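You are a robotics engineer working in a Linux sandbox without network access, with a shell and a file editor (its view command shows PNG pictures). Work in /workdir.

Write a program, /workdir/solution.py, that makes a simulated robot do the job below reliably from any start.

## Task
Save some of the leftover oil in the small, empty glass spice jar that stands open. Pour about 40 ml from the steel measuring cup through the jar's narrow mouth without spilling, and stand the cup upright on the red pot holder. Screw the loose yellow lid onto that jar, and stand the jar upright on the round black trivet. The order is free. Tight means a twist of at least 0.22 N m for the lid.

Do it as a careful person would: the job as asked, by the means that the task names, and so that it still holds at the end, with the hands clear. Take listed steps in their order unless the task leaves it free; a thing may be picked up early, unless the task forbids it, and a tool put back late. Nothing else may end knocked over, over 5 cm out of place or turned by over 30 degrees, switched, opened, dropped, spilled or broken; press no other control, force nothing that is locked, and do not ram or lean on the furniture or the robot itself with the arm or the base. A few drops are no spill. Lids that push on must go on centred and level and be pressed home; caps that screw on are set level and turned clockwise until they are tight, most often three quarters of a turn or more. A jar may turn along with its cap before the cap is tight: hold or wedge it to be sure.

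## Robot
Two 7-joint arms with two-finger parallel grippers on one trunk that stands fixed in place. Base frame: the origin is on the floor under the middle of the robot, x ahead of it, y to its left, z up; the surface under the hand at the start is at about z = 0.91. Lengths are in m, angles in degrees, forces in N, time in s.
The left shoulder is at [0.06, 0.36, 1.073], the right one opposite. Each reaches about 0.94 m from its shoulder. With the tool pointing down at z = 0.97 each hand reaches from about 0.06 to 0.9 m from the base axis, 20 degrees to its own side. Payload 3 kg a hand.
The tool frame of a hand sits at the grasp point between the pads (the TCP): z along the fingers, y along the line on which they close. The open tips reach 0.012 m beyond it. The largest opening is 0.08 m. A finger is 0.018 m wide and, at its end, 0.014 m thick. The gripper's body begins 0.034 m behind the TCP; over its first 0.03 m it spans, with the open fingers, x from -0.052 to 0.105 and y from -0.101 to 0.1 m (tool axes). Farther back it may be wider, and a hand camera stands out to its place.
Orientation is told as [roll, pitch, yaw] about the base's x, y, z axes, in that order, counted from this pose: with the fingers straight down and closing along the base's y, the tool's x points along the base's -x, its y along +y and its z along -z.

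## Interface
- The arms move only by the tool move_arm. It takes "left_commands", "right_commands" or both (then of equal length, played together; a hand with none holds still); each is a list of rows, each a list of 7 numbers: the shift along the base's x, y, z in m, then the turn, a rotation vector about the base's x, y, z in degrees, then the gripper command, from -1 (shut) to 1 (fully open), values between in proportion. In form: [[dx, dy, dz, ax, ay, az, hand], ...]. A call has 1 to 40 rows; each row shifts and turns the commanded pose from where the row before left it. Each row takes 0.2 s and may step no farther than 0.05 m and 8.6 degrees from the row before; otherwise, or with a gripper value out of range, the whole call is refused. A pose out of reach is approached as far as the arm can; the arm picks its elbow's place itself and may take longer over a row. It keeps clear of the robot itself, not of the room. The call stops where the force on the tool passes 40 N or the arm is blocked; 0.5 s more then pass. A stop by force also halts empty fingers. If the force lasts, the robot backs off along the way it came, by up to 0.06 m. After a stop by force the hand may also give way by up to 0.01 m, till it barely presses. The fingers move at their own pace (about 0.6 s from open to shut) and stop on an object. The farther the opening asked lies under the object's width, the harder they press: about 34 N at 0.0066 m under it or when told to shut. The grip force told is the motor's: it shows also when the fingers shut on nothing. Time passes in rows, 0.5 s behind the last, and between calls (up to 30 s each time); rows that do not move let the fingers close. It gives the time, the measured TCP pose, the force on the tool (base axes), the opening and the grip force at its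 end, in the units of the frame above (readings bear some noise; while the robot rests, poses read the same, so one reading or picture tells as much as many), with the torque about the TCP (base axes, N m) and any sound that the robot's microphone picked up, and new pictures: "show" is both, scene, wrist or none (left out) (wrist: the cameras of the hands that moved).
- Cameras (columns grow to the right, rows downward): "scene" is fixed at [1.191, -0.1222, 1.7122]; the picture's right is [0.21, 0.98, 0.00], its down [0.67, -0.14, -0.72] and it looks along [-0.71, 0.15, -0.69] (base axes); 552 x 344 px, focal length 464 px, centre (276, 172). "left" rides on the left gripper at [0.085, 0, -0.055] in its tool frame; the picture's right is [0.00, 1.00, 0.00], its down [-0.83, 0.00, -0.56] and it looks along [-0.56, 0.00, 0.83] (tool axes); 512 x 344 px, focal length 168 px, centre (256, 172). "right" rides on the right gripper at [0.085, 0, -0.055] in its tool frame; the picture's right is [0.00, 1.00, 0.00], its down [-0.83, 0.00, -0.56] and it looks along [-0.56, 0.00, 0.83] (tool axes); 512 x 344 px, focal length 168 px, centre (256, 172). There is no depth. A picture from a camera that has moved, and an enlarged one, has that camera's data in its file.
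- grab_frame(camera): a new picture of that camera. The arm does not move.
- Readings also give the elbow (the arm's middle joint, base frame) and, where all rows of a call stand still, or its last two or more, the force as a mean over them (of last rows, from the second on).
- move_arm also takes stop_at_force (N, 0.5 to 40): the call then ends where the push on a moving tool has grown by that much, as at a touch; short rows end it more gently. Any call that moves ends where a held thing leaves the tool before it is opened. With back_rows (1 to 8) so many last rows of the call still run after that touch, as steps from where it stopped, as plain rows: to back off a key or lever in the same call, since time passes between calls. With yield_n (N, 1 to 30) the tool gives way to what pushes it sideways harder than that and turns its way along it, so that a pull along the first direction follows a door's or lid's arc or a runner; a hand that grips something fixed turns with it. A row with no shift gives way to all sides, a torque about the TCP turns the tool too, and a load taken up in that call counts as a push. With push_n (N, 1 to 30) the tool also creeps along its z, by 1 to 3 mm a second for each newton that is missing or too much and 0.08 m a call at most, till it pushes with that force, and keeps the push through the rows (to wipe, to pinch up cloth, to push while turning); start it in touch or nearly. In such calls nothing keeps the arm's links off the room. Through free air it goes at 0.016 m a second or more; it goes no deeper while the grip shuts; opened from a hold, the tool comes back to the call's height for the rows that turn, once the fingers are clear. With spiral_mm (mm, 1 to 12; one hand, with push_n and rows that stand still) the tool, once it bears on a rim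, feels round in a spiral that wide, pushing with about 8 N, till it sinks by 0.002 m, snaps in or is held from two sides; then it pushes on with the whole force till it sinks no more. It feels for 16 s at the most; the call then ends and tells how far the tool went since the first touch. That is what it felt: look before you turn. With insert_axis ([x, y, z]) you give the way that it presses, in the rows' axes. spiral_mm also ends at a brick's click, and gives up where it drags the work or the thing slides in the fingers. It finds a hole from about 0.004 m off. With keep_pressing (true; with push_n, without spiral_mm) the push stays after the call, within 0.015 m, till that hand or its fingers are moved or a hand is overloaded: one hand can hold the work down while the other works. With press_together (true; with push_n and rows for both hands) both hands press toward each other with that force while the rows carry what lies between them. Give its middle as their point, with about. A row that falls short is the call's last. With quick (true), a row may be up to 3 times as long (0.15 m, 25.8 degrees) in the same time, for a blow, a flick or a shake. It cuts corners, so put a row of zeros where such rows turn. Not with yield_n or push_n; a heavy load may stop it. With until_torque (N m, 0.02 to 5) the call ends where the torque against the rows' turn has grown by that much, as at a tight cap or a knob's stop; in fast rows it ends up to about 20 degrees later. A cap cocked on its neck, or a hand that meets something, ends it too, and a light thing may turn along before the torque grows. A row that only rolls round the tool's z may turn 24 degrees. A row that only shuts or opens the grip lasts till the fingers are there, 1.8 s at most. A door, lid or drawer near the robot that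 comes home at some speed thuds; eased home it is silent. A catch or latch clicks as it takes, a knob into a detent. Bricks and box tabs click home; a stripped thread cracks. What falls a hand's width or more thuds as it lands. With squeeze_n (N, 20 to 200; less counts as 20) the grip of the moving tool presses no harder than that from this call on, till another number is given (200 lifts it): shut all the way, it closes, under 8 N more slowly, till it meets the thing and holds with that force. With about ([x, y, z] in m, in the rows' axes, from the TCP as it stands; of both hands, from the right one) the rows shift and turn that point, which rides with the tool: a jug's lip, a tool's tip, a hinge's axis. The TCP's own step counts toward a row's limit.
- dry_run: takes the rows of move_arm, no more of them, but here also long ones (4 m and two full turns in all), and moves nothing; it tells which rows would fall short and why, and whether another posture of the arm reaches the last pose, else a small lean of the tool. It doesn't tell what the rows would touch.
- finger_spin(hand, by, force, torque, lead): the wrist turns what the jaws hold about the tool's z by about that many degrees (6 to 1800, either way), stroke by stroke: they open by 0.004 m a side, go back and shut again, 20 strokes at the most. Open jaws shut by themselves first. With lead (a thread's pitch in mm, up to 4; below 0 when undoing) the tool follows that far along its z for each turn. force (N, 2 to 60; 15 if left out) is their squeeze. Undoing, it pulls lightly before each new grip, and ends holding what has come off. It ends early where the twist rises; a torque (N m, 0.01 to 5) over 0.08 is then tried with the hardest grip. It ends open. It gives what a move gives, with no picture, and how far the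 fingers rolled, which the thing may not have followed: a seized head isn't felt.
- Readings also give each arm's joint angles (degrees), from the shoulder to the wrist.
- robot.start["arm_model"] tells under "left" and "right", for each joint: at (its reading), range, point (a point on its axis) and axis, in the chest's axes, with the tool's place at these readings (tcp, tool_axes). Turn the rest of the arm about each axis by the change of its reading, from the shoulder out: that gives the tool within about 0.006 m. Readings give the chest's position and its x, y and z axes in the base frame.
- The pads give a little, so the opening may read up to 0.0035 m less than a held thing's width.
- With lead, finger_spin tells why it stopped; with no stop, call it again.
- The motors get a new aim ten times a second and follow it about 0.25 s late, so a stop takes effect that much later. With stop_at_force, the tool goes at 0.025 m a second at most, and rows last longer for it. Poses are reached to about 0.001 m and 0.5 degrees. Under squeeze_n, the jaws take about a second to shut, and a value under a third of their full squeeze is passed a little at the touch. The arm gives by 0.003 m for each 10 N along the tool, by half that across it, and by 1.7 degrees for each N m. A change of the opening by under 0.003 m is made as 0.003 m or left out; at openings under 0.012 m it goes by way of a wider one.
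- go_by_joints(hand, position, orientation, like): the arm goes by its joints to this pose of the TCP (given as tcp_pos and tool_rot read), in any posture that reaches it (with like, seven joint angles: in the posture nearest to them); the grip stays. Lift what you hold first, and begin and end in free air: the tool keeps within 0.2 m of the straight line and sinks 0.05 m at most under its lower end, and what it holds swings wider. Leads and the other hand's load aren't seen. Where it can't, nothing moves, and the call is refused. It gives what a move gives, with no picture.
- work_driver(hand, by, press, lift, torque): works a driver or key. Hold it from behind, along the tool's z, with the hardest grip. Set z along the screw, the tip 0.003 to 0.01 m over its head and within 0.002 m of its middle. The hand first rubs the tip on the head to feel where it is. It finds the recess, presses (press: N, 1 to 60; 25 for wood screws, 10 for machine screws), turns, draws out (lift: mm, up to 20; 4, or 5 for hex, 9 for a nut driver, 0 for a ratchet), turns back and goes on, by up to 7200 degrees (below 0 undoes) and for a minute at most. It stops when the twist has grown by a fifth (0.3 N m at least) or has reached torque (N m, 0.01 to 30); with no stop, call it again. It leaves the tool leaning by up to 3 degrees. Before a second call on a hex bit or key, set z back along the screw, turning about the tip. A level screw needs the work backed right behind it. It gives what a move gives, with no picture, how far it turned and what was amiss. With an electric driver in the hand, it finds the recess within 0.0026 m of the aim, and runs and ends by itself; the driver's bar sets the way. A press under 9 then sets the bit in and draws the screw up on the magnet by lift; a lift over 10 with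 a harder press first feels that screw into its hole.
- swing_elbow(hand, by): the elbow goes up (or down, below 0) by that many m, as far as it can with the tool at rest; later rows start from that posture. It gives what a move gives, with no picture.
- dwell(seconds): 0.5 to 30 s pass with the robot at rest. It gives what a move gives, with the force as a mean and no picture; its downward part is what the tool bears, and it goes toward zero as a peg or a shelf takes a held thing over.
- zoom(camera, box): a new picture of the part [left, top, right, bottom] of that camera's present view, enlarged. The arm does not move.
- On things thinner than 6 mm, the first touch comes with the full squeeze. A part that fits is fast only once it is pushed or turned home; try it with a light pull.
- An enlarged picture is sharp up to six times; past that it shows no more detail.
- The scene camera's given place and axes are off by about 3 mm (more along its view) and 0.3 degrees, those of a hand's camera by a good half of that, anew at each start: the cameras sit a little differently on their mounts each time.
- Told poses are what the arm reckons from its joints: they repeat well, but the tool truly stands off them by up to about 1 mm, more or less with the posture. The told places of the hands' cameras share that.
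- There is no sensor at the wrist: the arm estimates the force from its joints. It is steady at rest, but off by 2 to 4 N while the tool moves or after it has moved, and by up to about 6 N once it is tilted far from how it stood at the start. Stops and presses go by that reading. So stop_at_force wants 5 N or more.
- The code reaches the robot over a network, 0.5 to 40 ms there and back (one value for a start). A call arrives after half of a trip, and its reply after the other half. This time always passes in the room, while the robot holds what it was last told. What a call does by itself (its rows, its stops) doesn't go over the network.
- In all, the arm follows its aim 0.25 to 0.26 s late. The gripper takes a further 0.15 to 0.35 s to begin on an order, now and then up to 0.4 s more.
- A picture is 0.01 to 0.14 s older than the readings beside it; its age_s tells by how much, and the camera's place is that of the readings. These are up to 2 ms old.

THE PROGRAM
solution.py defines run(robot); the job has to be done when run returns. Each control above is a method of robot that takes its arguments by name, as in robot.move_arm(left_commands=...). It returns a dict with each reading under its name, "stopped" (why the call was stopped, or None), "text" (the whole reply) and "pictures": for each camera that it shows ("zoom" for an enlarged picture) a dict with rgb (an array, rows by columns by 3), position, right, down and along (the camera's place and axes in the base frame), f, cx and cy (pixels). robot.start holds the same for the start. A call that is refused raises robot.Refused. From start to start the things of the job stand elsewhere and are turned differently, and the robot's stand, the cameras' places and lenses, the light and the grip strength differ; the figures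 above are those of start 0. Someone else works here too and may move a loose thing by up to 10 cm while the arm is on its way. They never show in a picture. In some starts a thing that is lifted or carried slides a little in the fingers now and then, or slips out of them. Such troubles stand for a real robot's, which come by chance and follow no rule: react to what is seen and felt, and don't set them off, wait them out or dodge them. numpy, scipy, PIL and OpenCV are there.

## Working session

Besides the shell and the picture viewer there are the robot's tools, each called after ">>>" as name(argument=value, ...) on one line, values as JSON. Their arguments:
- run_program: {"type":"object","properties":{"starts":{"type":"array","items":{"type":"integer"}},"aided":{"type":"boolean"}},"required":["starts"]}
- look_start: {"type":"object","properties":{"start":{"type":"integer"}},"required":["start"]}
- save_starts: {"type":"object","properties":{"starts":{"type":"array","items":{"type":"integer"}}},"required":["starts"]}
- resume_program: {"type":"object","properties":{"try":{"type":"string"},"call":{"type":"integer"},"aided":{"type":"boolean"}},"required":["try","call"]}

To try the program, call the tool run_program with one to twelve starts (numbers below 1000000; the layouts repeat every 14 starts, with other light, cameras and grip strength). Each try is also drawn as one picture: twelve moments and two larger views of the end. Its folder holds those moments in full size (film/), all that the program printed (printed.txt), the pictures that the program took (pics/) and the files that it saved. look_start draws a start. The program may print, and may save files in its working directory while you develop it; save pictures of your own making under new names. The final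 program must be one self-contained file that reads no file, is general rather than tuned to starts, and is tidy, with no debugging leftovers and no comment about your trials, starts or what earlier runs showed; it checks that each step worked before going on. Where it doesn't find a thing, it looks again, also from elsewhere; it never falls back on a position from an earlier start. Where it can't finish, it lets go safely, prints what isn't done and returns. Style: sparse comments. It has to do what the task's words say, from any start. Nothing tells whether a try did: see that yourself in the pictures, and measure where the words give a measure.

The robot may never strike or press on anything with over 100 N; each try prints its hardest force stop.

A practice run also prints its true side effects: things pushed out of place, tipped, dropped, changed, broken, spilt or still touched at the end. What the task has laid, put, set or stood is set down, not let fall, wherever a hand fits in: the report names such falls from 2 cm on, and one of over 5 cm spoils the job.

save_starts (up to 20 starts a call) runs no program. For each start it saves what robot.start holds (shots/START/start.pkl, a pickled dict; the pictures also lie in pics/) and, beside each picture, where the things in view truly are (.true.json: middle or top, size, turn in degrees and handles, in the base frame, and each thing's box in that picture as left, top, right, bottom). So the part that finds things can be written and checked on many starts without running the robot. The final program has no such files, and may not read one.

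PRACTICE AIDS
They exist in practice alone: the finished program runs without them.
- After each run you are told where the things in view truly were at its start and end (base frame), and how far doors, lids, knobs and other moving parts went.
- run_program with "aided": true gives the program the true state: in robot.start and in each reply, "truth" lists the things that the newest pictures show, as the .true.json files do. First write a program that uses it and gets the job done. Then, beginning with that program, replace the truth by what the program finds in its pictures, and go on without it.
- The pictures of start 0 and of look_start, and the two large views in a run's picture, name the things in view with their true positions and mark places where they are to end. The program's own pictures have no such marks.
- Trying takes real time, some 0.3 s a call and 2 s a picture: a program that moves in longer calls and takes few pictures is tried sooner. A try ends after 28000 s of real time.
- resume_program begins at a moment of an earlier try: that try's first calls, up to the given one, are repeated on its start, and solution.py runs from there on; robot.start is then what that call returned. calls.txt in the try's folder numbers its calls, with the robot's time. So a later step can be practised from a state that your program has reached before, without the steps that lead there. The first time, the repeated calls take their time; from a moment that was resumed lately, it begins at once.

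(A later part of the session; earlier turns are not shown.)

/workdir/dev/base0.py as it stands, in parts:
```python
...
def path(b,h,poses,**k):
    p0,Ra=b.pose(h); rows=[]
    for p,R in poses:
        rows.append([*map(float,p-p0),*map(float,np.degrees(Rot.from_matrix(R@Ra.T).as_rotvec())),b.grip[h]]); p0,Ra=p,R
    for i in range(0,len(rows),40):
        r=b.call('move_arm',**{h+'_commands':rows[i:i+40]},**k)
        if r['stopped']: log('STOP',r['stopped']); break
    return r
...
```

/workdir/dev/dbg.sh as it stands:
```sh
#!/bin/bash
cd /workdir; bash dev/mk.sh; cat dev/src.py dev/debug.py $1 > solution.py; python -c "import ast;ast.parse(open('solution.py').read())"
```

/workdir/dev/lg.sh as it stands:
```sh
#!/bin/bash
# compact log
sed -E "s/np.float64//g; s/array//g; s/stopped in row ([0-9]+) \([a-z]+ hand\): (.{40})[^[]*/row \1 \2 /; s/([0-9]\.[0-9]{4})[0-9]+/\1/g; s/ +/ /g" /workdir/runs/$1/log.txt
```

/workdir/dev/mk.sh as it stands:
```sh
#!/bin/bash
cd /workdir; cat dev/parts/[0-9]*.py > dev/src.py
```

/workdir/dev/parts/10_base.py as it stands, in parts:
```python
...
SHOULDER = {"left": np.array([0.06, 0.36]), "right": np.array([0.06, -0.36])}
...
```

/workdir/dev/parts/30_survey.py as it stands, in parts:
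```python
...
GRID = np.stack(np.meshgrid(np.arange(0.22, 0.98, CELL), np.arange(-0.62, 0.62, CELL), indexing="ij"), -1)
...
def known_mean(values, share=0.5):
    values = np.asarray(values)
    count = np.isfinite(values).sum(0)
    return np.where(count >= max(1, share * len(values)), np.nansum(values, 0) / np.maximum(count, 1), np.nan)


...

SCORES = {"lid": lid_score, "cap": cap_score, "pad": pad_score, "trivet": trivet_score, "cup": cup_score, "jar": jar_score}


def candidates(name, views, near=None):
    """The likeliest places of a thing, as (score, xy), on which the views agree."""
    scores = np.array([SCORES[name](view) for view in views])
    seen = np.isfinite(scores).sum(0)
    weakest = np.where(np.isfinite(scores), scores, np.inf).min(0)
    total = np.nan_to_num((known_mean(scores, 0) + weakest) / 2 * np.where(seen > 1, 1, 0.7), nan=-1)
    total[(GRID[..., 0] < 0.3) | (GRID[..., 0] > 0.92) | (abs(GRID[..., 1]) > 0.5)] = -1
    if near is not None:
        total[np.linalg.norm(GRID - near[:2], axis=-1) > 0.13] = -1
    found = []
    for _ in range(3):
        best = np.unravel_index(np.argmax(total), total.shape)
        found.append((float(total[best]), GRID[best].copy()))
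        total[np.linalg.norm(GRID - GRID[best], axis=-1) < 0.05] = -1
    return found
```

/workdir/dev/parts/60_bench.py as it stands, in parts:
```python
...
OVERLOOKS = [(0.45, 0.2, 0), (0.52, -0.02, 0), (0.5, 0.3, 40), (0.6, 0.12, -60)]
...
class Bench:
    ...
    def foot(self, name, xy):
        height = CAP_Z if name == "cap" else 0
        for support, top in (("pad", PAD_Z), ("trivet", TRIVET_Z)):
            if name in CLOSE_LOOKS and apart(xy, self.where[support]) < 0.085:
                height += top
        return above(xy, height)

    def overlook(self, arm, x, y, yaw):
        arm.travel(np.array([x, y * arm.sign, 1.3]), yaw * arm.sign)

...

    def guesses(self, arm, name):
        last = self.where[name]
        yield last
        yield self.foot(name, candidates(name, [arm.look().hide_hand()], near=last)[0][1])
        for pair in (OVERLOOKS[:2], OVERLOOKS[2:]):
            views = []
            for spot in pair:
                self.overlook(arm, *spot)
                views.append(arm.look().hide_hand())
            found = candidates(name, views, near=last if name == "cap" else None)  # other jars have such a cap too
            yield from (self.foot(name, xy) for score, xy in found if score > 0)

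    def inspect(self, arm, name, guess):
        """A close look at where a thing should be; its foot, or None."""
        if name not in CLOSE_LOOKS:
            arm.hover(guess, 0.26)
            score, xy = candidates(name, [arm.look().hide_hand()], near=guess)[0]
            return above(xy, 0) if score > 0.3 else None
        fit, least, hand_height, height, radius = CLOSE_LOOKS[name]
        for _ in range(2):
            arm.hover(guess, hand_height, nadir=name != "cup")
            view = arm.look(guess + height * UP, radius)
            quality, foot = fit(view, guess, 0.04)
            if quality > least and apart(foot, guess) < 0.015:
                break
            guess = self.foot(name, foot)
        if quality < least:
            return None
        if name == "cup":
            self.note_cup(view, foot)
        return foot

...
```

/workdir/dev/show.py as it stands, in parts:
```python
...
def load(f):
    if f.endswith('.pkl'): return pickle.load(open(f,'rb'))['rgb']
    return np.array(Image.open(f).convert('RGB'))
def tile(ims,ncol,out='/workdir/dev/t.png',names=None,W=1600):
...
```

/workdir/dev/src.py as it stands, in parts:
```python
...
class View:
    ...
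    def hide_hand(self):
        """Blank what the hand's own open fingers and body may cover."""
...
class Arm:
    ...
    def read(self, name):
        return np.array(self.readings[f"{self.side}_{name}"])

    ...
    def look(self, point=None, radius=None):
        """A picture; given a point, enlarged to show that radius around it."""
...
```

```bash
cd /workdir; bash dev/lg.sh 028_start17 | grep -n -B12 -A25 "arm is stretched" | cut -c1-300; cat dev/show.py
```

```text
143- fit_jar [] -> (0.8532, ([0.5813, 0.05 , 0.91 ]))
144->> tip [(68.3315), 0.05]
145-[030] t=262 look right see_held_cup at [0.6334 0.0784 1.0557] yaw 18 q [ 27 34 -5 84 73 81 -23] elb [ 0.28 -0.25 1.29] {'cup': [0.617, 0.099, 1.048, 11.0, 72], 'jar': [0.581, 0.05, 0.96, 135.0, 0], 'lid': [0.47, 0.12, 0.919, 90.0, 0]}
146- fit_held_cup [] -> ((0.8359), ([0.0535, 0.0009, 0.0114]), 14.0388)
147- fit_cup_oil [] -> (0.1757, (10.9947))
148- fit_jar [] -> (0.8497, ([0.5811, 0.0499, 0.91 ]))
149->> tip [(70.1156), 0.05]
150-[031] t=272 look right see_held_cup at [0.6337 0.0764 1.0551] yaw 18 q [ 26 34 -4 85 75 82 -24] elb [ 0.29 -0.26 1.29] {'cup': [0.618, 0.098, 1.048, 10.0, 74], 'jar': [0.581, 0.05, 0.96, 135.0, 0], 'lid': [0.47, 0.12, 0.919, 90.0, 0]}
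151- fit_held_cup [] -> ((0.8381), ([0.0535, 0.0009, 0.0115]), 14.1143)
152- fit_cup_oil [] -> (0.1701, (10.3066))
153- fit_jar [] -> (0.8686, ([0.581 , 0.0497, 0.91 ]))
154->> put_cup_down []
155: !! right move_arm None ['right hand out of reach, approached as far as the arm can: row 1 (row 1: the arm is stretched; short by 0.008 m and 0.0 degrees)'] [0.628 0.098 1.0731] 0.0169
156->> see_pad_from_afar []
157- candidates ['pad'] -> [(0.4981, ([ 0.5025, -0.23 ])), (0.3522, ([ 0.5475, -0.2525])), (0.3032, ([ 0.545 , -0.2025]))]
158-<< see_pad_from_afar True
159-[032] t=305 look right see_held_cup at [ 0.4931 -0.1675 0.9967] yaw 75 q [ 48 -2 -20 131 -12 61 -40] elb [ 0.12 -0.33 1.39] {'cup': [0.489, -0.178, 0.971, 75.0, 4], 'jar': [0.581, 0.05, 0.96, 135.0, 0], 'lid': [0.47, 0.12, 0.919, 90.0, 0]}
160- fit_held_cup [] -> ((0.8988), ([0.0523, 0.0007, 0.0167]), 19.6013)
161- . right open_to [0.08] {} at [ 0.4921 -0.1674 0.9694] yaw 75.2 w 0.0800 g 0.1 F [ 0.6 -0.7 1.6] Tz 0.03 0.14 t=310
162-IN_JAR by cup 39.5000
163->> gauge_jar []
164->> find ['jar']
165- ~ swing right [ 49 0 -18 124 -14 69 -37] -> [ -29 -40 0 121 0 98 -105] [ 0.3297 -0.5197 1.3003] yaw 75 want 75 t=316
166- ~ swing left [ -27 -40 -2 121 -1 98 -157] -> [ 30 -6 3 105 0 81 -157] [0.497 0.0653 1.21 ] yaw -191 want -191 t=320
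167-[033] t=322 look left inspect at [0.4983 0.0662 1.1103] yaw -191 q [ 30 -5 3 118 0 66 -157] elb [0.1 0.33 1.4 ] {'cup': [0.486, -0.18, 0.946, 74.0, 1], 'jar': [0.581, 0.05, 0.96, 135.0, 0], 'lid': [0.47, 0.12, 0.919, 90.0, 0]}
168- fit_jar [0.04] -> (0.8401, ([0.581, 0.049, 0.91 ]))
169-<< find [0.581 0.049 0.91 ]
170- . left lower [1.01] {} at [0.4982 0.0664 1.0091] yaw -190.8 w 0.0798 g 0.0 F [-0.8 -1.4 2.1] Tz 0.06 -0.01 t=327
171-[034] t=328 look left gauge_jar at [0.4982 0.0664 1.0094] yaw -191 q [ 30 0 3 127 0 52 -156] elb [0.13 0.31 1.39] {'cup': [0.486, -0.18, 0.946, 74.0, 1], 'jar': [0.581, 0.05, 0.96, 135.0, 0], 'lid': [0.47, 0.12, 0.919, 90.0, 0]}
172- fit_jar_oil [] -> (0.7679, (42.7507))
173->> stand_cup []
174->> find ['pad']
175- ~ swing left [ 30 0 3 127 0 52 -156] -> [ -27 -40 -2 121 -1 98 -158] [0.3297 0.5202 1.2997] yaw -130 want -129 t=332
176- ~ swing right [ -29 -40 0 121 0 98 -105] -> [ 18 -21 0 120 0 81 -56] [ 0.4777 -0.22 1.21 ] yaw 75 want 75 t=335
177-[035] t=337 look right inspect at [ 0.4774 -0.2203 1.1701] yaw 75 q [ 18 -21 0 126 0 74 -57] elb [ 0.02 -0.37 1.4 ] {'cup': [0.486, -0.18, 0.946, 74.0, 1], 'jar': [0.581, 0.05, 0.96, 135.0, 0], 'lid': [0.47, 0.12, 0.919, 90.0, 0]}
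178- candidates ['pad'] -> [(0.4998, ([ 0.48 , -0.2275])), (0.2497, ([ 0.5025, -0.2725])), (0.2399, ([ 0.525, -0.205]))]
179-<< find [ 0.48 -0.2275 0.91 ]
180->> find ['cup']
import sys,pickle,numpy as np,cv2
from PIL import Image
def load(f):
    if f.endswith('.pkl'): return pickle.load(open(f,'rb'))['rgb']
    return np.array(Image.open(f).convert('RGB'))
def tile(ims,ncol,out='/workdir/dev/t.png',names=None,W=1600):
    w=W//ncol; h=int(w*344/512); o=[]
    for i,im in enumerate(ims):
        k=min(w/im.shape[1],h/im.shape[0]); im=cv2.resize(im,(int(im.shape[1]*k),int(im.shape[0]*k)),interpolation=cv2.INTER_AREA)
        c=np.zeros((h,w,3),np.uint8); c[:im.shape[0],:im.shape[1]]=im
        if names: cv2.putText(c,names[i],(3,12),0,0.4,(255,255,0),1)
        o.append(c)
    while len(o)%ncol: o.append(o[0]*0)
    Image.fromarray(np.vstack([np.hstack(o[i:i+ncol]) for i in range(0,len(o),ncol)])).save(out)
if __name__=='__main__':
    fs=sys.argv[2:]; tile([load(f) for f in fs],int(sys.argv[1]),names=[f.replace('runs/','').replace('start','')[:-4] for f in fs])
```

```bash
cd /workdir; for d in runs/028_*; do echo -n "$d g="; grep -m1 "right open_to \[0.0\]" $d/log.txt | sed -E 's/.* g ([0-9.]+) .*/\1/' | tr '\n' ' '; grep fit_held_cup $d/log.txt | sed -E 's/.*, ([-0-9.]+)\)$/\1/' | xargs printf "%.1f "; echo; done; fs=""; for d in runs/028_*; do f=$(ls $d/*r_see_held_cup.pkl 2>/dev/null | tail -2 | head -1); fs="$fs $f"; done; python - $fs <<'E'
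import sys,pickle,numpy as np,cv2
sys.path.insert(0,'dev')
from show import tile
ims=[];names=[]
for f in sys.argv[1:]:
    d=pickle.load(open(f,'rb'))
    c=np.array(d['truth']['jar']['centre'])+[0,0,0.05]
    ax=np.array([d['right'],d['down'],d['along']]); v=ax@(c-d['position']); u=np.array([d['cx'],d['cy']])+d['f']*v[:2]/v[2]
    x,y=np.int32(u); im=np.pad(d['rgb'],((60,60),(90,90),(0,0)))[y:y+120,x:x+180]
    ims.append(cv2.resize(im,None,fx=3,fy=3,interpolation=cv2.INTER_CUBIC)); names.append(f[5:20])
tile(ims,4,names=names)
E
```

```text
runs/028_start14 g=33.1 -1.1 0.4 0.1 -0.2 -0.2 0.2 -0.1 -0.0 0.3 0.3 -0.2 0.1 -0.1 0.4 0.3 0.3 -0.2 -0.2 -0.2 -0.2 0.5 0.5 -0.2 
runs/028_start15 g=25.2 1.0 0.1 -0.3 -0.2 0.2 -0.4 -0.2 1.7 1.8 1.9 2.1 0.2 1.6 0.3 0.4 0.4 1.6 1.7 0.4 0.5 0.4 0.6 0.6 
runs/028_start16 g=20.4 1.4 8.6 8.6 9.1 9.2 9.5 9.2 9.5 9.5 9.6 9.1 9.5 9.6 9.7 9.7 9.7 9.8 9.4 10.3 10.4 10.2 10.3 14.3 
runs/028_start17 g=26.4 1.0 9.4 14.6 14.3 16.3 16.5 17.0 16.5 14.7 12.8 13.0 13.0 13.2 12.9 14.9 13.4 12.4 13.8 13.7 13.9 14.0 14.1 19.6 
runs/028_start18 g=44.1 -0.5 -1.1 -0.7 -0.5 -0.2 -0.5 -0.5 -1.3 0.3 0.2 -0.4 0.6 -0.1 3.3 2.4 3.2 3.0 3.0 2.9 4.2 3.5 3.9 2.4 5.4 
runs/028_start19 g=0.0 
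runs/028_start20 g=27.5 0.4 1.0 1.0 1.4 1.6 1.1 1.9 2.1 2.2 3.1 2.9 3.0 3.3 3.1 3.2 3.5 3.4 3.7 3.7 3.5 3.6 3.6 2.1 
runs/028_start21 g=26.1 5.5 8.3 7.9 7.0 8.4 8.4 7.6 8.5 8.3 8.4 8.7 8.4 8.8 9.5 9.5 9.2 9.6 9.5 9.6 9.2 7.2 8.5 9.7 
runs/028_start22 g=27.0 1.3 2.6 2.8 3.7 2.0 2.2 4.1 3.5 4.0 2.9 2.9 3.4 3.5 3.6 3.5 3.4 3.5 3.6 3.8 4.1 4.1 4.3 3.2 
runs/028_start23 g=32.5 -0.3 -0.4 -0.7 0.2 -0.2 0.3 -0.1 0.4 -0.1 0.2 0.2 0.5 0.0 0.5 -0.1 -0.1 0.2 0.8 0.2 0.6 0.5 0.6 0.4 
runs/028_start24 g=43.8 -0.8 0.8 0.3 0.8 0.7 0.2 1.2 0.7 1.1 1.1 1.2 0.3 0.1 0.4 0.2 0.2 0.1 0.3 1.5 0.3 0.2 0.2 1.0 
runs/028_start25 g=35.0 0.8 0.9 0.8 1.2 1.6 0.6 1.9 1.8 1.8 1.0 1.5 1.4 1.4 1.1 1.1 1.0 1.1 0.9 1.4 1.3 1.5 2.0 4.0 
```

View /workdir/dev/t.png

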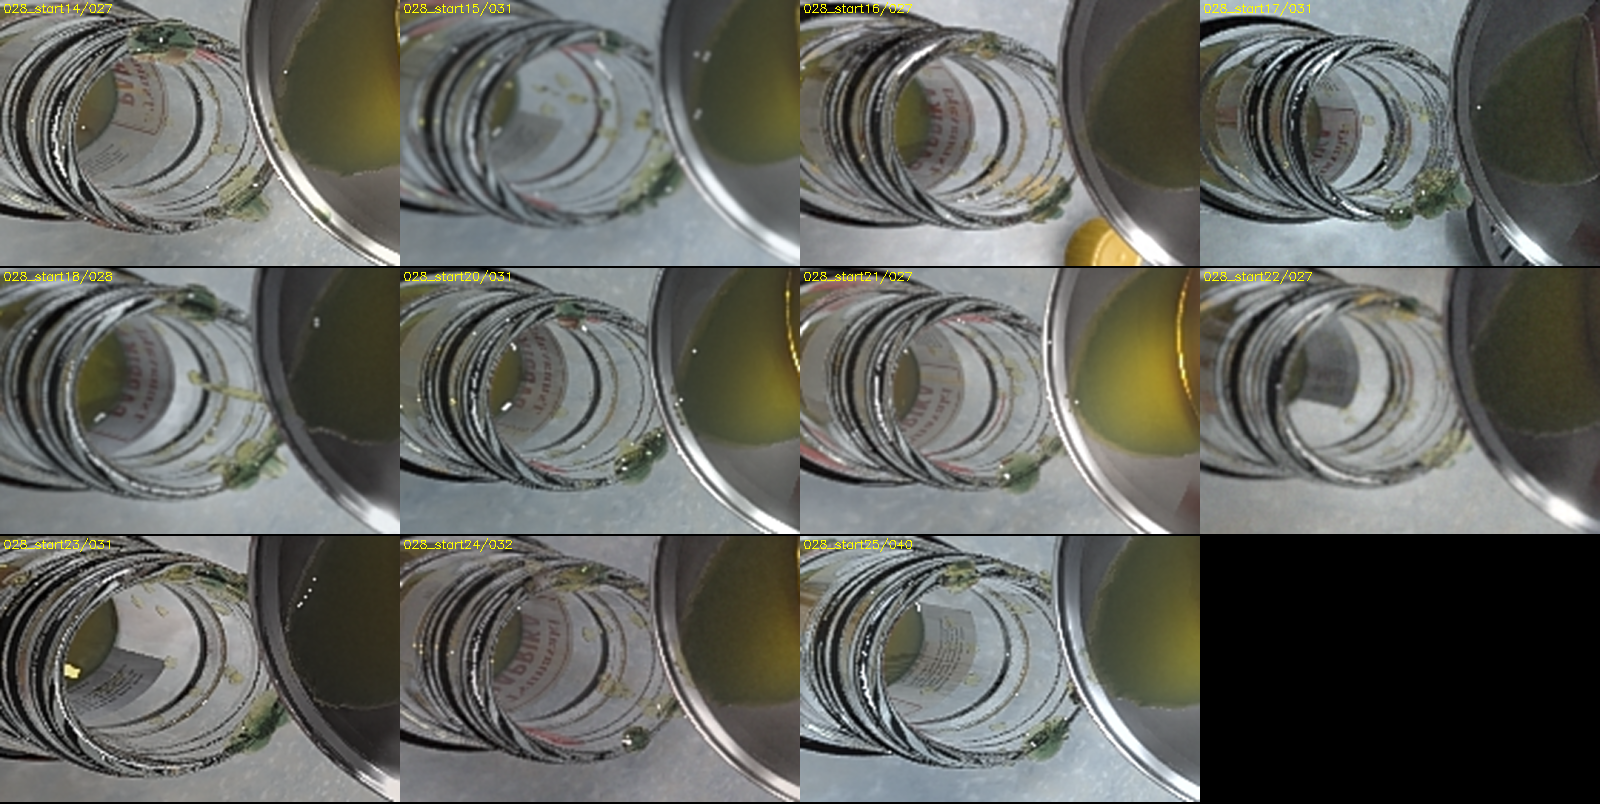

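```bash
cd /workdir; python - <<'E'
import re
p='dev/parts/30_survey.py'; s=open(p).read()
old=s[s.index('SCORES = {'):]
new='''SCORES = {"lid": lid_score, "cap": cap_score, "pad": pad_score, "trivet": trivet_score, "cup": cup_score, "jar": jar_score}


def candidates(name, views, near=None):
    """The likeliest places of a thing within its hand's reach, as (score, xy), on which the views agree."""
    scores = np.array([SCORES[name](view) for view in views])
    seen = np.isfinite(scores).sum(0)
    weakest = np.where(np.isfinite(scores), scores, np.inf).min(0)
    total = np.nan_to_num((known_mean(scores, 0) + weakest) / 2 * np.where(seen > 1, 1, 0.7), nan=-1)
    shoulder = SHOULDER["right" if name in ("cup", "pad") else "left"]
    across = -np.sign(shoulder[1]) * GRID[..., 1]
    total[(GRID[..., 0] < 0.28) | (across > 0.25) | (across < -0.5) | (np.linalg.norm(GRID - shoulder, axis=-1) > 0.92)] = -1
    if near is not None:
        total[np.linalg.norm(GRID - near[:2], axis=-1) > 0.13] = -1
    found = []
    for _ in range(3):
        best = np.unravel_index(np.argmax(total), total.shape)
        found.append((float(total[best]), GRID[best].copy()))
        total[np.linalg.norm(GRID - GRID[best], axis=-1) < 0.05] = -1
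    return found
'''
s=s.replace(old,new); open(p,'w').write(s)
p='dev/parts/60_bench.py'; s=open(p).read()
old=s[s.index('    def guesses('):s.index('    def inspect(')]
new='''    def guesses(self, arm, name):
        def likely(views, near, most):
            return [self.foot(name, xy) for score, xy in candidates(name, views, near)[:most] if score > 0]

        last = self.where[name]
        yield last
        yield from likely([arm.look().hide_hand()], last, 1)
        for pair in (OVERLOOKS[:2], OVERLOOKS[2:]):
            views = []
            for spot in pair:
                self.overlook(arm, *spot)
                views.append(arm.look().hide_hand())
            yield from likely(views, last if name == "cap" else None, 3)  # other jars have such a cap too

'''
s=s.replace(old,new); open(p,'w').write(s)
E
cat dev/tsurvey.py; ls shots | tr '\n' ' '
```

```text
import sys,time; sys.path.insert(0,'dev')
from src import *; from truth import *
np.set_printoptions(precision=2,suppress=True,linewidth=170)
res={k:[] for k in SCORES}; t0=time.time()
for i in range(40):
    s=start(i);T=truth(i)
    V=[View(s['pictures'][h],white=counter_colour(s['pictures'][h])).hide_hand() for h in('left','right')]
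    for k in SCORES:
        c=candidates(k,V); e=[apart(x[1],T[k]) for x in c]; j=int(np.argmin(e))
        false=[x for x,d in zip(c,e) if d>0.03][0]
        res[k].append((e[j]*1e3,c[j][0],false[0]))
        if j or e[j]>0.012 or c[j][0]<false[0]+0.1: print(i,k,T[k],[(round(a,2),b) for a,b in c])
for k,v in res.items(): print(k,*np.percentile(v,[0,50,90,100],axis=0))
print(time.time()-t0)
0 1 10 11 12 13 14 15 16 17 18 19 2 20 21 22 23 24 25 26 27 28 29 3 30 31 32 33 34 35 36 37 38 39 4 5 6 7 8 9 
```

```bash
cd /workdir; bash dev/dbg.sh; sed -i 's/for k in SCORES/for k in ("pad","trivet","cup","jar","lid")/g; s/res={k:\[\] for k in SCORES}/res={k:[] for k in ("pad","trivet","cup","jar","lid")}/' dev/tsurvey.py; python dev/tsurvey.py 2>&1 | cut -c1-220
```

```text
0 pad [ 0.48 -0.27] [(0.85, array([ 0.49, -0.26])), (0.6, array([ 0.47, -0.31])), (0.51, array([ 0.53, -0.29]))]
2 pad [ 0.58 -0.34] [(0.93, array([ 0.59, -0.33])), (0.6, array([ 0.55, -0.37])), (0.52, array([ 0.64, -0.33]))]
3 pad [ 0.48 -0.21] [(0.67, array([ 0.47, -0.22])), (0.5, array([ 0.52, -0.22])), (0.41, array([ 0.5 , -0.26]))]
3 jar [0.39 0.15] [(0.55, array([0.4 , 0.17])), (0.49, array([ 0.52, -0.12])), (0.48, array([0.55, 0.2 ]))]
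5 jar [0.79 0.04] [(0.57, array([0.78, 0.04])), (0.55, array([ 0.29, -0.14])), (0.53, array([ 0.29, -0.08]))]
9 cup [0.43 0.02] [(0.64, array([0.44, 0.06])), (0.37, array([ 0.63, -0.23])), (0.36, array([ 0.55, -0.28]))]
10 jar [ 0.76 -0.01] [(0.65, array([ 0.76, -0.02])), (0.57, array([0.37, 0.18])), (0.56, array([ 0.43, -0.16]))]
15 pad [ 0.58 -0.29] [(0.66, array([ 0.59, -0.29])), (0.39, array([ 0.56, -0.32])), (0.39, array([ 0.63, -0.32]))]
16 pad [ 0.58 -0.34] [(0.84, array([ 0.61, -0.32])), (0.57, array([ 0.58, -0.37])), (0.48, array([ 0.56, -0.33]))]
18 pad [ 0.53 -0.24] [(0.67, array([ 0.57, -0.21])), (0.66, array([ 0.53, -0.25])), (0.41, array([ 0.58, -0.26]))]
19 jar [0.79 0.04] [(0.66, array([0.78, 0.03])), (0.49, array([0.31, 0.27])), (0.49, array([0.35, 0.22]))]
24 jar [ 0.76 -0.01] [(0.65, array([0.42, 0.22])), (0.62, array([ 0.75, -0.01])), (0.53, array([ 0.28, -0.11]))]
27 pad [ 0.63 -0.29] [(0.95, array([ 0.64, -0.29])), (0.55, array([ 0.61, -0.25])), (0.54, array([ 0.68, -0.32]))]
28 pad [ 0.48 -0.27] [(0.53, array([ 0.52, -0.28])), (0.35, array([ 0.57, -0.28])), (0.32, array([ 0.52, -0.33]))]
29 pad [ 0.58 -0.29] [(0.89, array([ 0.6 , -0.28])), (0.53, array([ 0.58, -0.32])), (0.48, array([ 0.56, -0.24]))]
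31 pad [ 0.48 -0.21] [(0.84, array([ 0.5 , -0.21])), (0.56, array([ 0.45, -0.22])), (0.49, array([ 0.48, -0.26]))]
32 pad [ 0.53 -0.24] [(0.69, array([ 0.56, -0.21])), (0.65, array([ 0.54, -0.25])), (0.45, array([ 0.6 , -0.24]))]
38 jar [ 0.76 -0.01] [(0.66, array([ 0.37, -0.19])), (0.62, array([0.35, 0.15])), (0.55, array([ 0.42, -0.17]))]
pad [5.   0.53 0.39] [10.61  0.94  0.55] [14.33  0.95  0.6 ] [35.11  0.96  0.84]
trivet [1.5  0.7  0.12] [5.71 0.89 0.18] [9.01 0.94 0.24] [10.61  0.96  0.3 ]
cup [0.2  0.6  0.37] [2.88 0.87 0.44] [5.36 0.91 0.51] [35.87  0.95  0.64]
jar [0.5  0.55 0.39] [5.21 0.89 0.58] [10.9   0.98  0.66] [371.85   1.02   0.71]
lid [0.   0.76 0.07] [3.54 0.96 0.48] [5.74 0.97 0.57] [7.91 0.98 0.65]
58.394665002822876
```

>>> run_program(starts=[103,104,105,106,107,108,109,110,111,112,113,114])

```text
start 103: the program ran to its end; ended at 490 s after 264 calls; force stops 0; side effects: none; picture: runs/029_start103/film.png
truly, at the start (base frame, m): measuring cup middle [0.603, -0.022, 0.936], turned -140.0 degrees; paprika jar middle [0.794, 0.037, 0.96], turned -113.0 degrees; pot holder middle [0.63, -0.29, 0.916], turned 90.0 degrees; trivet top [0.729, 0.235, 0.928], turned -14.0 degrees; lid middle [0.59, -0.43, 1.004], turned 90.0 degrees; oregano jar middle [0.59, -0.43, 0.96], turned 90.0 degrees; lid middle [0.57, 0.12, 0.919], turned 90.0 degrees; trivet middle [0.729, 0.235, 0.919], turned -14.0 degrees
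truly, at the end (base frame, m): measuring cup middle [0.65, -0.248, 0.947], turned 75.0 degrees; paprika jar middle [0.73, 0.233, 0.978], turned 97.0 degrees; pot holder middle [0.63, -0.29, 0.916], turned 90.0 degrees; trivet top [0.729, 0.235, 0.928], turned -13.0 degrees; lid middle [0.55, -0.75, 1.087], turned 90.0 degrees; pepper mill middle [0.53, -0.65, 1.0], turned 90.0 degrees; lid middle [0.59, -0.43, 1.004], turned 90.0 degrees; salt shaker middle [0.58, -0.57, 0.954], turned 90.0 degrees; oregano jar middle [0.59, -0.43, 0.96], turned 90.0 degrees; hot sauce bottle middle [0.55, -0.75, 1.001], turned 90.0 degrees
truly, parts that move: heat dial turns from 0 (shut) to 180 (open) degrees: 0 at the start, 0 to 0 on the way, 0 at the end; kitchen timer's dial turns from 0 (shut) to 355 (open) degrees: 0 at the start, 0 to 0 on the way, 0 at the end
Done.

start 104: the program ran to its end; ended at 468 s after 254 calls; force stops 0; side effects: none; picture: runs/029_start104/film.png
truly, at the start (base frame, m): measuring cup middle [0.455, -0.063, 0.936], turned -36.0 degrees; paprika jar middle [0.717, 0.169, 0.96], turned 18.0 degrees; pot holder middle [0.58, -0.29, 0.916], turned 90.0 degrees; trivet top [0.49, 0.274, 0.928], turned -156.0 degrees; trivet middle [0.49, 0.274, 0.919], turned -156.0 degrees; lid middle [0.52, 0.12, 0.919], turned 90.0 degrees; lid middle [0.54, -0.43, 1.004], turned 90.0 degrees
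truly, at the end (base frame, m): measuring cup middle [0.599, -0.247, 0.947], turned 75.0 degrees; paprika jar middle [0.494, 0.272, 0.978], turned -161.0 degrees; pot holder middle [0.58, -0.29, 0.916], turned 90.0 degrees; trivet top [0.49, 0.274, 0.928], turned -156.0 degrees; lid middle [0.54, -0.43, 1.004], turned 90.0 degrees; pepper mill middle [0.48, -0.65, 1.0], turned 90.0 degrees; lid middle [0.494, 0.272, 1.022], turned 135.0 degrees; salt shaker middle [0.53, -0.57, 0.954], turned 90.0 degrees; oregano jar middle [0.54, -0.43, 0.96], turned 90.0 degrees
truly, parts that move: kitchen timer's dial turns from 0 (shut) to 355 (open) degrees: 0 at the start, 0 to 0 on the way, 0 at the end; heat dial turns from 0 (shut) to 180 (open) degrees: 0 at the start, 0 to 0 on the way, 0 at the end
Done.

start 105: the program ran to its end; ended at 481 s after 268 calls; force stops 0; side effects: none; picture: runs/029_start105/film.png
truly, at the start (base frame, m): measuring cup middle [0.551, -0.08, 0.936], turned -68.0 degrees; paprika jar middle [0.699, -0.009, 0.96], turned -30.0 degrees; pot holder middle [0.63, -0.29, 0.916], turned 90.0 degrees; trivet top [0.798, 0.217, 0.928], turned 83.0 degrees; lid middle [0.59, -0.43, 1.004], turned 90.0 degrees; oregano jar middle [0.59, -0.43, 0.96], turned 90.0 degrees; salt shaker middle [0.58, -0.57, 0.954], turned 90.0 degrees; glass lid middle [0.815, -0.52, 0.949], turned 115.0 degrees; lid middle [0.57, 0.12, 0.919], turned 90.0 degrees
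truly, at the end (base frame, m): measuring cup middle [0.65, -0.249, 0.947], turned 75.0 degrees; paprika jar middle [0.777, 0.223, 0.978], turned 92.0 degrees; pot holder middle [0.63, -0.29, 0.916], turned 90.0 degrees; trivet top [0.798, 0.217, 0.928], turned 83.0 degrees; pepper mill middle [0.53, -0.65, 1.0], turned 90.0 degrees; lid middle [0.59, -0.43, 1.004], turned 90.0 degrees; salt shaker middle [0.58, -0.57, 0.954], turned 90.0 degrees; oregano jar middle [0.59, -0.43, 0.96], turned 90.0 degrees
truly, parts that move: heat dial turns from 0 (shut) to 180 (open) degrees: 0 at the start, 0 to 0 on the way, 0 at the end; kitchen timer's dial turns from 0 (shut) to 355 (open) degrees: 0 at the start, 0 to 0 on the way, 0 at the end
Trying again: the right hand did not get where it should.
Done.

start 106: the program ran to its end; ended at 445 s after 258 calls; force stops 0; side effects: none; picture: runs/029_start106/film.png
truly, at the start (base frame, m): measuring cup middle [0.487, -0.132, 0.936], turned 3.0 degrees; paprika jar middle [0.564, 0.04, 0.96], turned -96.0 degrees; pot holder middle [0.58, -0.29, 0.916], turned 90.0 degrees; trivet top [0.623, 0.274, 0.928], turned 152.0 degrees; trivet middle [0.623, 0.274, 0.919], turned 152.0 degrees; lid middle [0.54, -0.43, 1.004], turned 90.0 degrees; lid middle [0.52, 0.12, 0.919], turned 90.0 degrees; oregano jar middle [0.54, -0.43, 0.96], turned 90.0 degrees
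truly, at the end (base frame, m): measuring cup middle [0.601, -0.243, 0.947], turned 75.0 degrees; paprika jar middle [0.626, 0.272, 0.978], turned 104.0 degrees; pot holder middle [0.58, -0.29, 0.916], turned 90.0 degrees; trivet top [0.623, 0.274, 0.928], turned 152.0 degrees; lid middle [0.54, -0.43, 1.004], turned 90.0 degrees; pepper mill middle [0.48, -0.65, 1.0], turned 90.0 degrees; salt shaker middle [0.53, -0.57, 0.954], turned 90.0 degrees; oregano jar middle [0.54, -0.43, 0.96], turned 90.0 degrees; hot sauce bottle middle [0.5, -0.75, 1.001], turned 90.0 degrees
truly, parts that move: heat dial turns from 0 (shut) to 180 (open) degrees: 0 at the start, 0 to 0 on the way, 0 at the end; kitchen timer's dial turns from 0 (shut) to 355 (open) degrees: 0 at the start, 0 to 0 on the way, 0 at the end
Trying again: the right hand did not get where it should.
Done.

start 107: the program ran to its end; ended at 453 s after 254 calls; force stops 0; side effects: none; picture: runs/029_start107/film.png
truly, at the start (base frame, m): measuring cup middle [0.441, -0.02, 0.936], turned -75.0 degrees; paprika jar middle [0.553, 0.009, 0.96], turned 10.0 degrees; pot holder middle [0.58, -0.24, 0.916], turned 90.0 degrees; trivet top [0.715, 0.293, 0.928], turned 10.0 degrees; lid middle [0.54, -0.38, 1.004], turned 90.0 degrees; lid middle [0.52, 0.17, 0.919], turned 90.0 degrees; trivet middle [0.715, 0.293, 0.919], turned 10.0 degrees; oregano jar middle [0.54, -0.38, 0.96], turned 90.0 degrees
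truly, at the end (base frame, m): measuring cup middle [0.601, -0.197, 0.947], turned 75.0 degrees; paprika jar middle [0.718, 0.295, 0.978], turned -161.0 degrees; pot holder middle [0.58, -0.24, 0.916], turned 90.0 degrees; trivet top [0.715, 0.293, 0.928], turned 10.0 degrees; pepper mill middle [0.48, -0.6, 1.0], turned 90.0 degrees; lid middle [0.54, -0.38, 1.004], turned 90.0 degrees; hot sauce bottle middle [0.5, -0.7, 1.001], turned 90.0 degrees; salt shaker middle [0.53, -0.52, 0.954], turned 90.0 degrees; oregano jar middle [0.54, -0.38, 0.96], turned 90.0 degrees
truly, parts that move: heat dial turns from 0 (shut) to 180 (open) degrees: 0 at the start, 0 to 0 on the way, 0 at the end; kitchen timer's dial turns from 0 (shut) to 355 (open) degrees: 0 at the start, 0 to 0 on the way, 0 at the end
Done.

start 108: the program ran to its end; ended at 467 s after 261 calls; force stops 0; side effects: none; picture: runs/029_start108/film.png
truly, at the start (base frame, m): measuring cup middle [0.583, -0.082, 0.936], turned -122.0 degrees; paprika jar middle [0.758, -0.015, 0.96], turned -18.0 degrees; pot holder middle [0.63, -0.29, 0.916], turned 90.0 degrees; trivet top [0.77, 0.26, 0.928], turned 64.0 degrees; lid middle [0.59, -0.43, 1.004], turned 90.0 degrees; oregano jar middle [0.59, -0.43, 0.96], turned 90.0 degrees; lid middle [0.57, 0.12, 0.919], turned 90.0 degrees; trivet middle [0.77, 0.26, 0.919], turned 64.0 degrees
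truly, at the end (base frame, m): measuring cup middle [0.651, -0.244, 0.947], turned 75.0 degrees; paprika jar middle [0.768, 0.264, 0.978], turned 154.0 degrees; pot holder middle [0.63, -0.29, 0.916], turned 90.0 degrees; trivet top [0.77, 0.26, 0.928], turned 64.0 degrees; pepper mill middle [0.53, -0.65, 1.0], turned 90.0 degrees; lid middle [0.59, -0.43, 1.004], turned 90.0 degrees; salt shaker middle [0.58, -0.57, 0.954], turned 90.0 degrees; oregano jar middle [0.59, -0.43, 0.96], turned 90.0 degrees; hot sauce bottle middle [0.55, -0.75, 1.001], turned 90.0 degrees
truly, parts that move: heat dial turns from 0 (shut) to 180 (open) degrees: 0 at the start, 0 to 0 on the way, 0 at the end; kitchen timer's dial turns from 0 (shut) to 355 (open) degrees: 0 at the start, 0 to 0 on the way, 0 at the end
Done.

start 109: the program ran to its end; ended at 464 s after 255 calls; force stops 0; side effects: none; picture: runs/029_start109/film.png
truly, at the start (base frame, m): measuring cup middle [0.659, -0.057, 0.936], turned 105.0 degrees; paprika jar middle [0.768, 0.04, 0.96], turned -100.0 degrees; pot holder middle [0.63, -0.29, 0.916], turned 90.0 degrees; trivet top [0.747, 0.253, 0.928], turned 71.0 degrees; lid middle [0.59, -0.43, 1.004], turned 90.0 degrees; oregano jar middle [0.59, -0.43, 0.96], turned 90.0 degrees; lid middle [0.57, 0.12, 0.919], turned 90.0 degrees; trivet middle [0.747, 0.253, 0.919], turned 71.0 degrees; salt shaker middle [0.58, -0.57, 0.954], turned 90.0 degrees
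truly, at the end (base frame, m): measuring cup middle [0.651, -0.244, 0.947], turned 75.0 degrees; paprika jar middle [0.745, 0.255, 0.978], turned 93.0 degrees; pot holder middle [0.63, -0.29, 0.916], turned 90.0 degrees; trivet top [0.747, 0.253, 0.928], turned 71.0 degrees; lid middle [0.55, -0.75, 1.087], turned 90.0 degrees; pepper mill middle [0.53, -0.65, 1.0], turned 90.0 degrees; lid middle [0.59, -0.43, 1.004], turned 90.0 degrees; salt shaker middle [0.58, -0.57, 0.954], turned 90.0 degrees; oregano jar middle [0.59, -0.43, 0.96], turned 90.0 degrees; hot sauce bottle middle [0.55, -0.75, 1.001], turned 90.0 degrees
truly, parts that move: heat dial turns from 0 (shut) to 180 (open) degrees: 0 at the start, 0 to 0 on the way, 0 at the end; kitchen timer's dial turns from 0 (shut) to 355 (open) degrees: 0 at the start, 0 to 0 on the way, 0 at the end
Done.

start 110: the program ran to its end; ended at 467 s after 262 calls; force stops 0; side effects: none; picture: runs/029_start110/film.png
truly, at the start (base frame, m): measuring cup middle [0.74, -0.129, 0.936], turned -126.0 degrees; paprika jar middle [0.787, 0.09, 0.96], turned 97.0 degrees; pot holder middle [0.63, -0.34, 0.916], turned 90.0 degrees; trivet top [0.669, 0.244, 0.928], turned -8.0 degrees; trivet middle [0.669, 0.244, 0.919], turned -8.0 degrees; lid middle [0.59, -0.48, 1.004], turned 90.0 degrees; lid middle [0.57, 0.07, 0.919], turned 90.0 degrees; oregano jar middle [0.59, -0.48, 0.96], turned 90.0 degrees
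truly, at the end (base frame, m): measuring cup middle [0.651, -0.298, 0.947], turned 75.0 degrees; paprika jar middle [0.668, 0.243, 0.978], turned -95.0 degrees; pot holder middle [0.63, -0.34, 0.916], turned 90.0 degrees; trivet top [0.669, 0.244, 0.928], turned -8.0 degrees; lid middle [0.59, -0.48, 1.004], turned 90.0 degrees; pepper mill middle [0.53, -0.7, 1.0], turned 90.0 degrees; oregano jar middle [0.59, -0.48, 0.96], turned 90.0 degrees; salt shaker middle [0.58, -0.62, 0.954], turned 90.0 degrees
truly, parts that move: heat dial turns from 0 (shut) to 180 (open) degrees: 0 at the start, 0 to 0 on the way, 0 at the end; kitchen timer's dial turns from 0 (shut) to 355 (open) degrees: 0 at the start, 0 to 0 on the way, 0 at the end
Done.

start 111: the program ran to its end; ended at 422 s after 234 calls; force stops 0; side effects: none; picture: runs/029_start111/film.png
truly, at the start (base frame, m): measuring cup middle [0.485, -0.022, 0.936], turned -90.0 degrees; paprika jar middle [0.629, 0.002, 0.96], turned 162.0 degrees; pot holder middle [0.63, -0.29, 0.916], turned 90.0 degrees; trivet top [0.786, 0.239, 0.928], turned -107.0 degrees; lid middle [0.57, 0.12, 0.919], turned 90.0 degrees; lid middle [0.59, -0.43, 1.004], turned 90.0 degrees; oregano jar middle [0.59, -0.43, 0.96], turned 90.0 degrees
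truly, at the end (base frame, m): measuring cup middle [0.647, -0.245, 0.947], turned 75.0 degrees; paprika jar middle [0.783, 0.245, 0.978], turned -37.0 degrees; pot holder middle [0.63, -0.29, 0.916], turned 90.0 degrees; trivet top [0.786, 0.239, 0.928], turned -107.0 degrees; pepper mill middle [0.53, -0.65, 1.0], turned 90.0 degrees; lid middle [0.59, -0.43, 1.004], turned 90.0 degrees; salt shaker middle [0.58, -0.57, 0.954], turned 90.0 degrees; oregano jar middle [0.59, -0.43, 0.96], turned 90.0 degrees
truly, parts that move: heat dial turns from 0 (shut) to 180 (open) degrees: 0 at the start, 0 to 0 on the way, 0 at the end; kitchen timer's dial turns from 0 (shut) to 355 (open) degrees: 0 at the start, 0 to 0 on the way, 0 at the end
Done.

start 112: the program ran to its end; ended at 436 s after 228 calls; force stops 0; side effects: none; picture: runs/029_start112/film.png
truly, at the start (base frame, m): measuring cup middle [0.466, -0.007, 0.936], turned -79.0 degrees; paprika jar middle [0.683, 0.045, 0.96], turned 35.0 degrees; pot holder middle [0.484, -0.272, 0.916], turned -13.0 degrees; trivet top [0.718, 0.281, 0.928], turned 23.0 degrees; lid middle [0.52, 0.12, 0.919], turned 90.0 degrees; trivet middle [0.718, 0.281, 0.919], turned 23.0 degrees; lid middle [0.54, -0.43, 1.004], turned 90.0 degrees
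truly, at the end (base frame, m): measuring cup middle [0.486, -0.237, 0.946], turned 75.0 degrees; paprika jar middle [0.72, 0.286, 0.978], turned -159.0 degrees; pot holder middle [0.484, -0.272, 0.916], turned -13.0 degrees; trivet top [0.718, 0.281, 0.928], turned 23.0 degrees; lid middle [0.54, -0.43, 1.004], turned 90.0 degrees; pepper mill middle [0.48, -0.65, 1.0], turned 90.0 degrees; salt shaker middle [0.53, -0.57, 0.954], turned 90.0 degrees; oregano jar middle [0.54, -0.43, 0.96], turned 90.0 degrees
truly, parts that move: heat dial turns from 0 (shut) to 180 (open) degrees: 0 at the start, 0 to 0 on the way, 0 at the end; kitchen timer's dial turns from 0 (shut) to 355 (open) degrees: 0 at the start, 0 to 0 on the way, 0 at the end
Done.

start 113: the program ran to its end; ended at 482 s after 259 calls; force stops 0; side effects: none; picture: runs/029_start113/film.png
truly, at the start (base frame, m): measuring cup middle [0.679, -0.052, 0.936], turned 1.0 degrees; paprika jar middle [0.525, 0.224, 0.96], turned -126.0 degrees; pot holder middle [0.58, -0.29, 0.916], turned 90.0 degrees; trivet top [0.754, 0.271, 0.928], turned 148.0 degrees; trivet middle [0.754, 0.271, 0.919], turned 148.0 degrees
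truly, at the end (base frame, m): measuring cup middle [0.6, -0.245, 0.947], turned 75.0 degrees; paprika jar middle [0.754, 0.272, 0.978], turned 45.0 degrees; pot holder middle [0.58, -0.29, 0.916], turned 90.0 degrees; lid middle [0.54, -0.43, 1.004], turned 90.0 degrees; pepper mill middle [0.48, -0.65, 1.0], turned 90.0 degrees; salt shaker middle [0.53, -0.57, 0.954], turned 90.0 degrees; oregano jar middle [0.54, -0.43, 0.96], turned 90.0 degrees
truly, parts that move: heat dial turns from 0 (shut) to 180 (open) degrees: 0 at the start, 0 to 0 on the way, 0 at the end; kitchen timer's dial turns from 0 (shut) to 355 (open) degrees: 0 at the start, 0 to 0 on the way, 0 at the end
Done.

start 114: the program ran to its end; ended at 422 s after 227 calls; force stops 0; side effects: none; picture: runs/029_start114/film.png
truly, at the start (base frame, m): measuring cup middle [0.684, -0.072, 0.936], turned -105.0 degrees; paprika jar middle [0.439, -0.032, 0.96], turned 164.0 degrees; pot holder middle [0.58, -0.34, 0.916], turned 90.0 degrees; trivet top [0.703, 0.206, 0.928], turned -98.0 degrees; lid middle [0.54, -0.48, 1.004], turned 90.0 degrees; oregano jar middle [0.54, -0.48, 0.96], turned 90.0 degrees; lid middle [0.52, 0.07, 0.919], turned 90.0 degrees; trivet middle [0.703, 0.206, 0.919], turned -98.0 degrees
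truly, at the end (base frame, m): measuring cup middle [0.6, -0.297, 0.947], turned 74.0 degrees; paprika jar middle [0.705, 0.205, 0.978], turned 2.0 degrees; pot holder middle [0.58, -0.34, 0.916], turned 90.0 degrees; trivet top [0.703, 0.206, 0.928], turned -98.0 degrees; lid middle [0.54, -0.48, 1.004], turned 90.0 degrees; pepper mill middle [0.48, -0.7, 1.0], turned 90.0 degrees; oregano jar middle [0.54, -0.48, 0.96], turned 90.0 degrees; salt shaker middle [0.53, -0.62, 0.954], turned 90.0 degrees
truly, parts that move: heat dial turns from 0 (shut) to 180 (open) degrees: 0 at the start, 0 to 0 on the way, 0 at the end; kitchen timer's dial turns from 0 (shut) to 355 (open) degrees: 0 at the start, 0 to 0 on the way, 0 at the end
Done.
```

```bash
cd /workdir; for d in runs/029_*; do echo == $d $(grep -E "fit_jar_oil" $d/log.txt | sed -E "s/np.float64//g; s/([0-9]\.[0-9]{2})[0-9]+/\1/g"); grep -E "TROUBLE|!!" $d/log.txt | grep -v "changed by as much" | sed -E "s/np.float64//g" | cut -c1-250; done; for s in 105 106; do bash dev/lg.sh 029_start$s | grep -B14 -A8 "TROUBLE" | cut -c1-260; echo; done
```

```text
== runs/029_start103 fit_jar_oil [] -> (0.80, (40.20))
== runs/029_start104 fit_jar_oil [] -> (0.78, (39.69))
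== runs/029_start105 fit_jar_oil [] -> (0.78, (39.69))
   !! right move_arm stopped in row 5 (right hand): the held thing left the tool; the commanded pose is now the measured one ['stopped in row 5 (right hand): the held thing left the tool; the commanded pose is now the measured one'] [ 0.5546 -0.0902 
TROUBLE the right hand did not get where it should
== runs/029_start106 fit_jar_oil [] -> (0.79, (41.22))
   !! right move_arm stopped in row 5 (right hand): the held thing left the tool; the commanded pose is now the measured one ['stopped in row 5 (right hand): the held thing left the tool; the commanded pose is now the measured one'] [ 0.4989 -0.1316 
TROUBLE the right hand did not get where it should
== runs/029_start107 fit_jar_oil [] -> (0.75, (39.18))
== runs/029_start108 fit_jar_oil [] -> (0.71, (38.67))
== runs/029_start109 fit_jar_oil [] -> (0.81, (40.20))
== runs/029_start110 fit_jar_oil [] -> (0.77, (39.18))
== runs/029_start111 fit_jar_oil [] -> (0.75, (39.69))
== runs/029_start112 fit_jar_oil [] -> (0.72, (38.67))
== runs/029_start113 fit_jar_oil [] -> (0.75, (39.69))
== runs/029_start114 fit_jar_oil [] -> (0.77, (41.73))
<< find [ 0.535 -0.0413 0.91 ]
>> make_room []
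>> take_cup []
 . right open_to [0.05] {} at [ 0.5353 -0.0439 1.1496] yaw -0.0 w 0.0500 g 0.1 F [0.3 0.9 1.8] Tz 0.02 0.2 t=28
[003] t=32 look right take_cup at [ 0.5551 -0.0915 1.0806] yaw -67 q [ 23 2 4 114 0 63 96] elb [ 0.14 -0.32 1.39] {}
 fit_cup [0.03] -> (0.9147, ([ 0.5348, -0.0415, 0.91 ]))
 . right lower [0.995] {} at [ 0.5558 -0.0911 0.9956] yaw -67.4 w 0.0500 g 0.1 F [-1. 1.7 3.1] Tz 0.01 0.11 t=37
[004] t=38 look right take_cup at [ 0.5557 -0.0911 0.9956] yaw -67 q [ 23 7 4 120 0 51 95] elb [ 0.17 -0.3 1.38] {}
 fit_cup [0.03] -> (0.9284, ([ 0.5345, -0.0408, 0.91 ]))
 . right lower [0.959] {} at [ 0.555 -0.0906 0.9594] yaw -67.9 w 0.0500 g 0.2 F [0.5 1.6 3.1] Tz 0.02 -0.07 t=41
[005] t=42 look right take_cup at [ 0.555 -0.0906 0.9591] yaw -68 q [ 24 10 4 122 -1 47 97] elb [ 0.18 -0.3 1.37] {}
 fit_cup [0.01] -> (0.9814, ([ 0.5348, -0.041 , 0.91 ]))
 . right open_to [0.0] {} at [ 0.555 -0.0907 0.9591] yaw -67.9 w 0.0167 g 24.1 F [0.3 1.4 3.1] Tz 0.02 -0.06 t=44
 !! right move_arm row 5 the held thing left the tool; the comman ['stopped in row 5 (right hand): the held thing left the tool; the commanded pose is now the measured one'] [ 0.5546 -0.0902 1.0043] 0.0
TROUBLE the right hand did not get where it should
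>> let_go []
 . right open_to [0.08] {} at [ 0.5545 -0.0902 1.0041] yaw -67.9 w 0.0799 g 0.0 F [ 0. 0.4 -0.6] Tz -0.01 0.07 t=48
 ~ swing right [ 23 3 4 116 0 59 96] -> [-31 -40 0 121 0 98 36] [ 0.3296 -0.5201 1.2997] yaw -68 want -68 t=53
 . left open_to [0.08] {} at [0.3302 0.5208 1.3 ] yaw -129.3 w 0.0799 g 0.0 F [ 0. -1.9 3.2] Tz -0.04 0.01 t=55
>> find ['jar']
 ~ swing left [ -27 -40 -2 121 -1 98 -158] -> [ 28 20 5 71 -1 88 -156] [0.6161 0.0055 1.2097] yaw -190 want -190 t=58
[006] t=60 look left inspect at [0.6145 0.0058 1.1106] yaw -190 q [ 27 18 5 88 -1 73 -156] elb [0.21 0.27 1.35] {}
 fit_jar [0.04] -> (0.9903, ([ 0.6989, -0.0093, 0.91 ]))

<< find [ 0.446 -0.1338 0.91 ]
>> make_room []
>> take_cup []
 . right open_to [0.05] {} at [ 0.445 -0.1336 1.1499] yaw -0.5 w 0.0500 g 0.1 F [ 0. 0.2 -0.2] Tz 0.15 0.09 t=24
[003] t=26 look right take_cup at [ 0.4999 -0.1319 1.0802] yaw 3 q [ 28 -9 0 127 0 61 24] elb [ 0.09 -0.35 1.4 ] {}
 fit_cup [0.03] -> (0.9391, ([ 0.4453, -0.134 , 0.91 ]))
 . right lower [0.995] {} at [ 0.4987 -0.1302 0.9957] yaw 3.3 w 0.0500 g 0.1 F [-0.9 0. -0.2] Tz 0.08 0.12 t=31
[004] t=32 look right take_cup at [ 0.4988 -0.13 0.996 ] yaw 3 q [ 27 -3 0 134 0 49 24] elb [ 0.12 -0.33 1.39] {}
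 fit_cup [0.03] -> (0.9416, ([ 0.445 , -0.1338, 0.91 ]))
 . right lower [0.959] {} at [ 0.4992 -0.1313 0.9582] yaw 2.8 w 0.0500 g 0.2 F [ 0. -0.9 -1.3] Tz 0.09 0.22 t=35
[005] t=36 look right take_cup at [ 0.4991 -0.1313 0.9584] yaw 3 q [ 27 0 0 136 0 42 24] elb [ 0.13 -0.32 1.39] {}
 fit_cup [0.01] -> (0.9567, ([ 0.4448, -0.1338, 0.91 ]))
 . right open_to [0.0] {} at [ 0.4991 -0.1312 0.9585] yaw 2.3 w 0.0168 g 33.1 F [ 0.2 -0.9 -0.9] Tz 0.1 0.13 t=38
 !! right move_arm row 5 the held thing left the tool; the comman ['stopped in row 5 (right hand): the held thing left the tool; the commanded pose is now the measured one'] [ 0.4989 -0.1316 1.0077] 0.0
TROUBLE the right hand did not get where it should
>> let_go []
 . right open_to [0.08] {} at [ 0.499 -0.1316 1.0073] yaw 2.3 w 0.0800 g 0.0 F [-0.5 0.1 -1.5] Tz 0.07 0.05 t=42
 ~ swing right [ 27 -8 0 130 0 58 25] -> [-30 -40 0 121 0 98 -32] [ 0.3297 -0.5197 1.2995] yaw 2 want 2 t=47
 . left open_to [0.08] {} at [0.3303 0.5202 1.3002] yaw 0.0 w 0.0800 g 0.1 F [ 0. -2.2 -3.1] Tz 0.06 0.08 t=48
>> find ['jar']
 ~ swing left [-31 -40 0 121 0 98 -30] -> [30 23 -3 66 1 90 27] [0.6498 0.0406 1.2096] yaw 0 want 0 t=51
[006] t=53 look left inspect at [0.6491 0.0415 1.1101] yaw 0 q [30 20 -2 84 0 74 28] elb [0.22 0.27 1.34] {}
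 fit_jar [0.04] -> (0.9853, ([0.5646, 0.0408, 0.91 ]))
```

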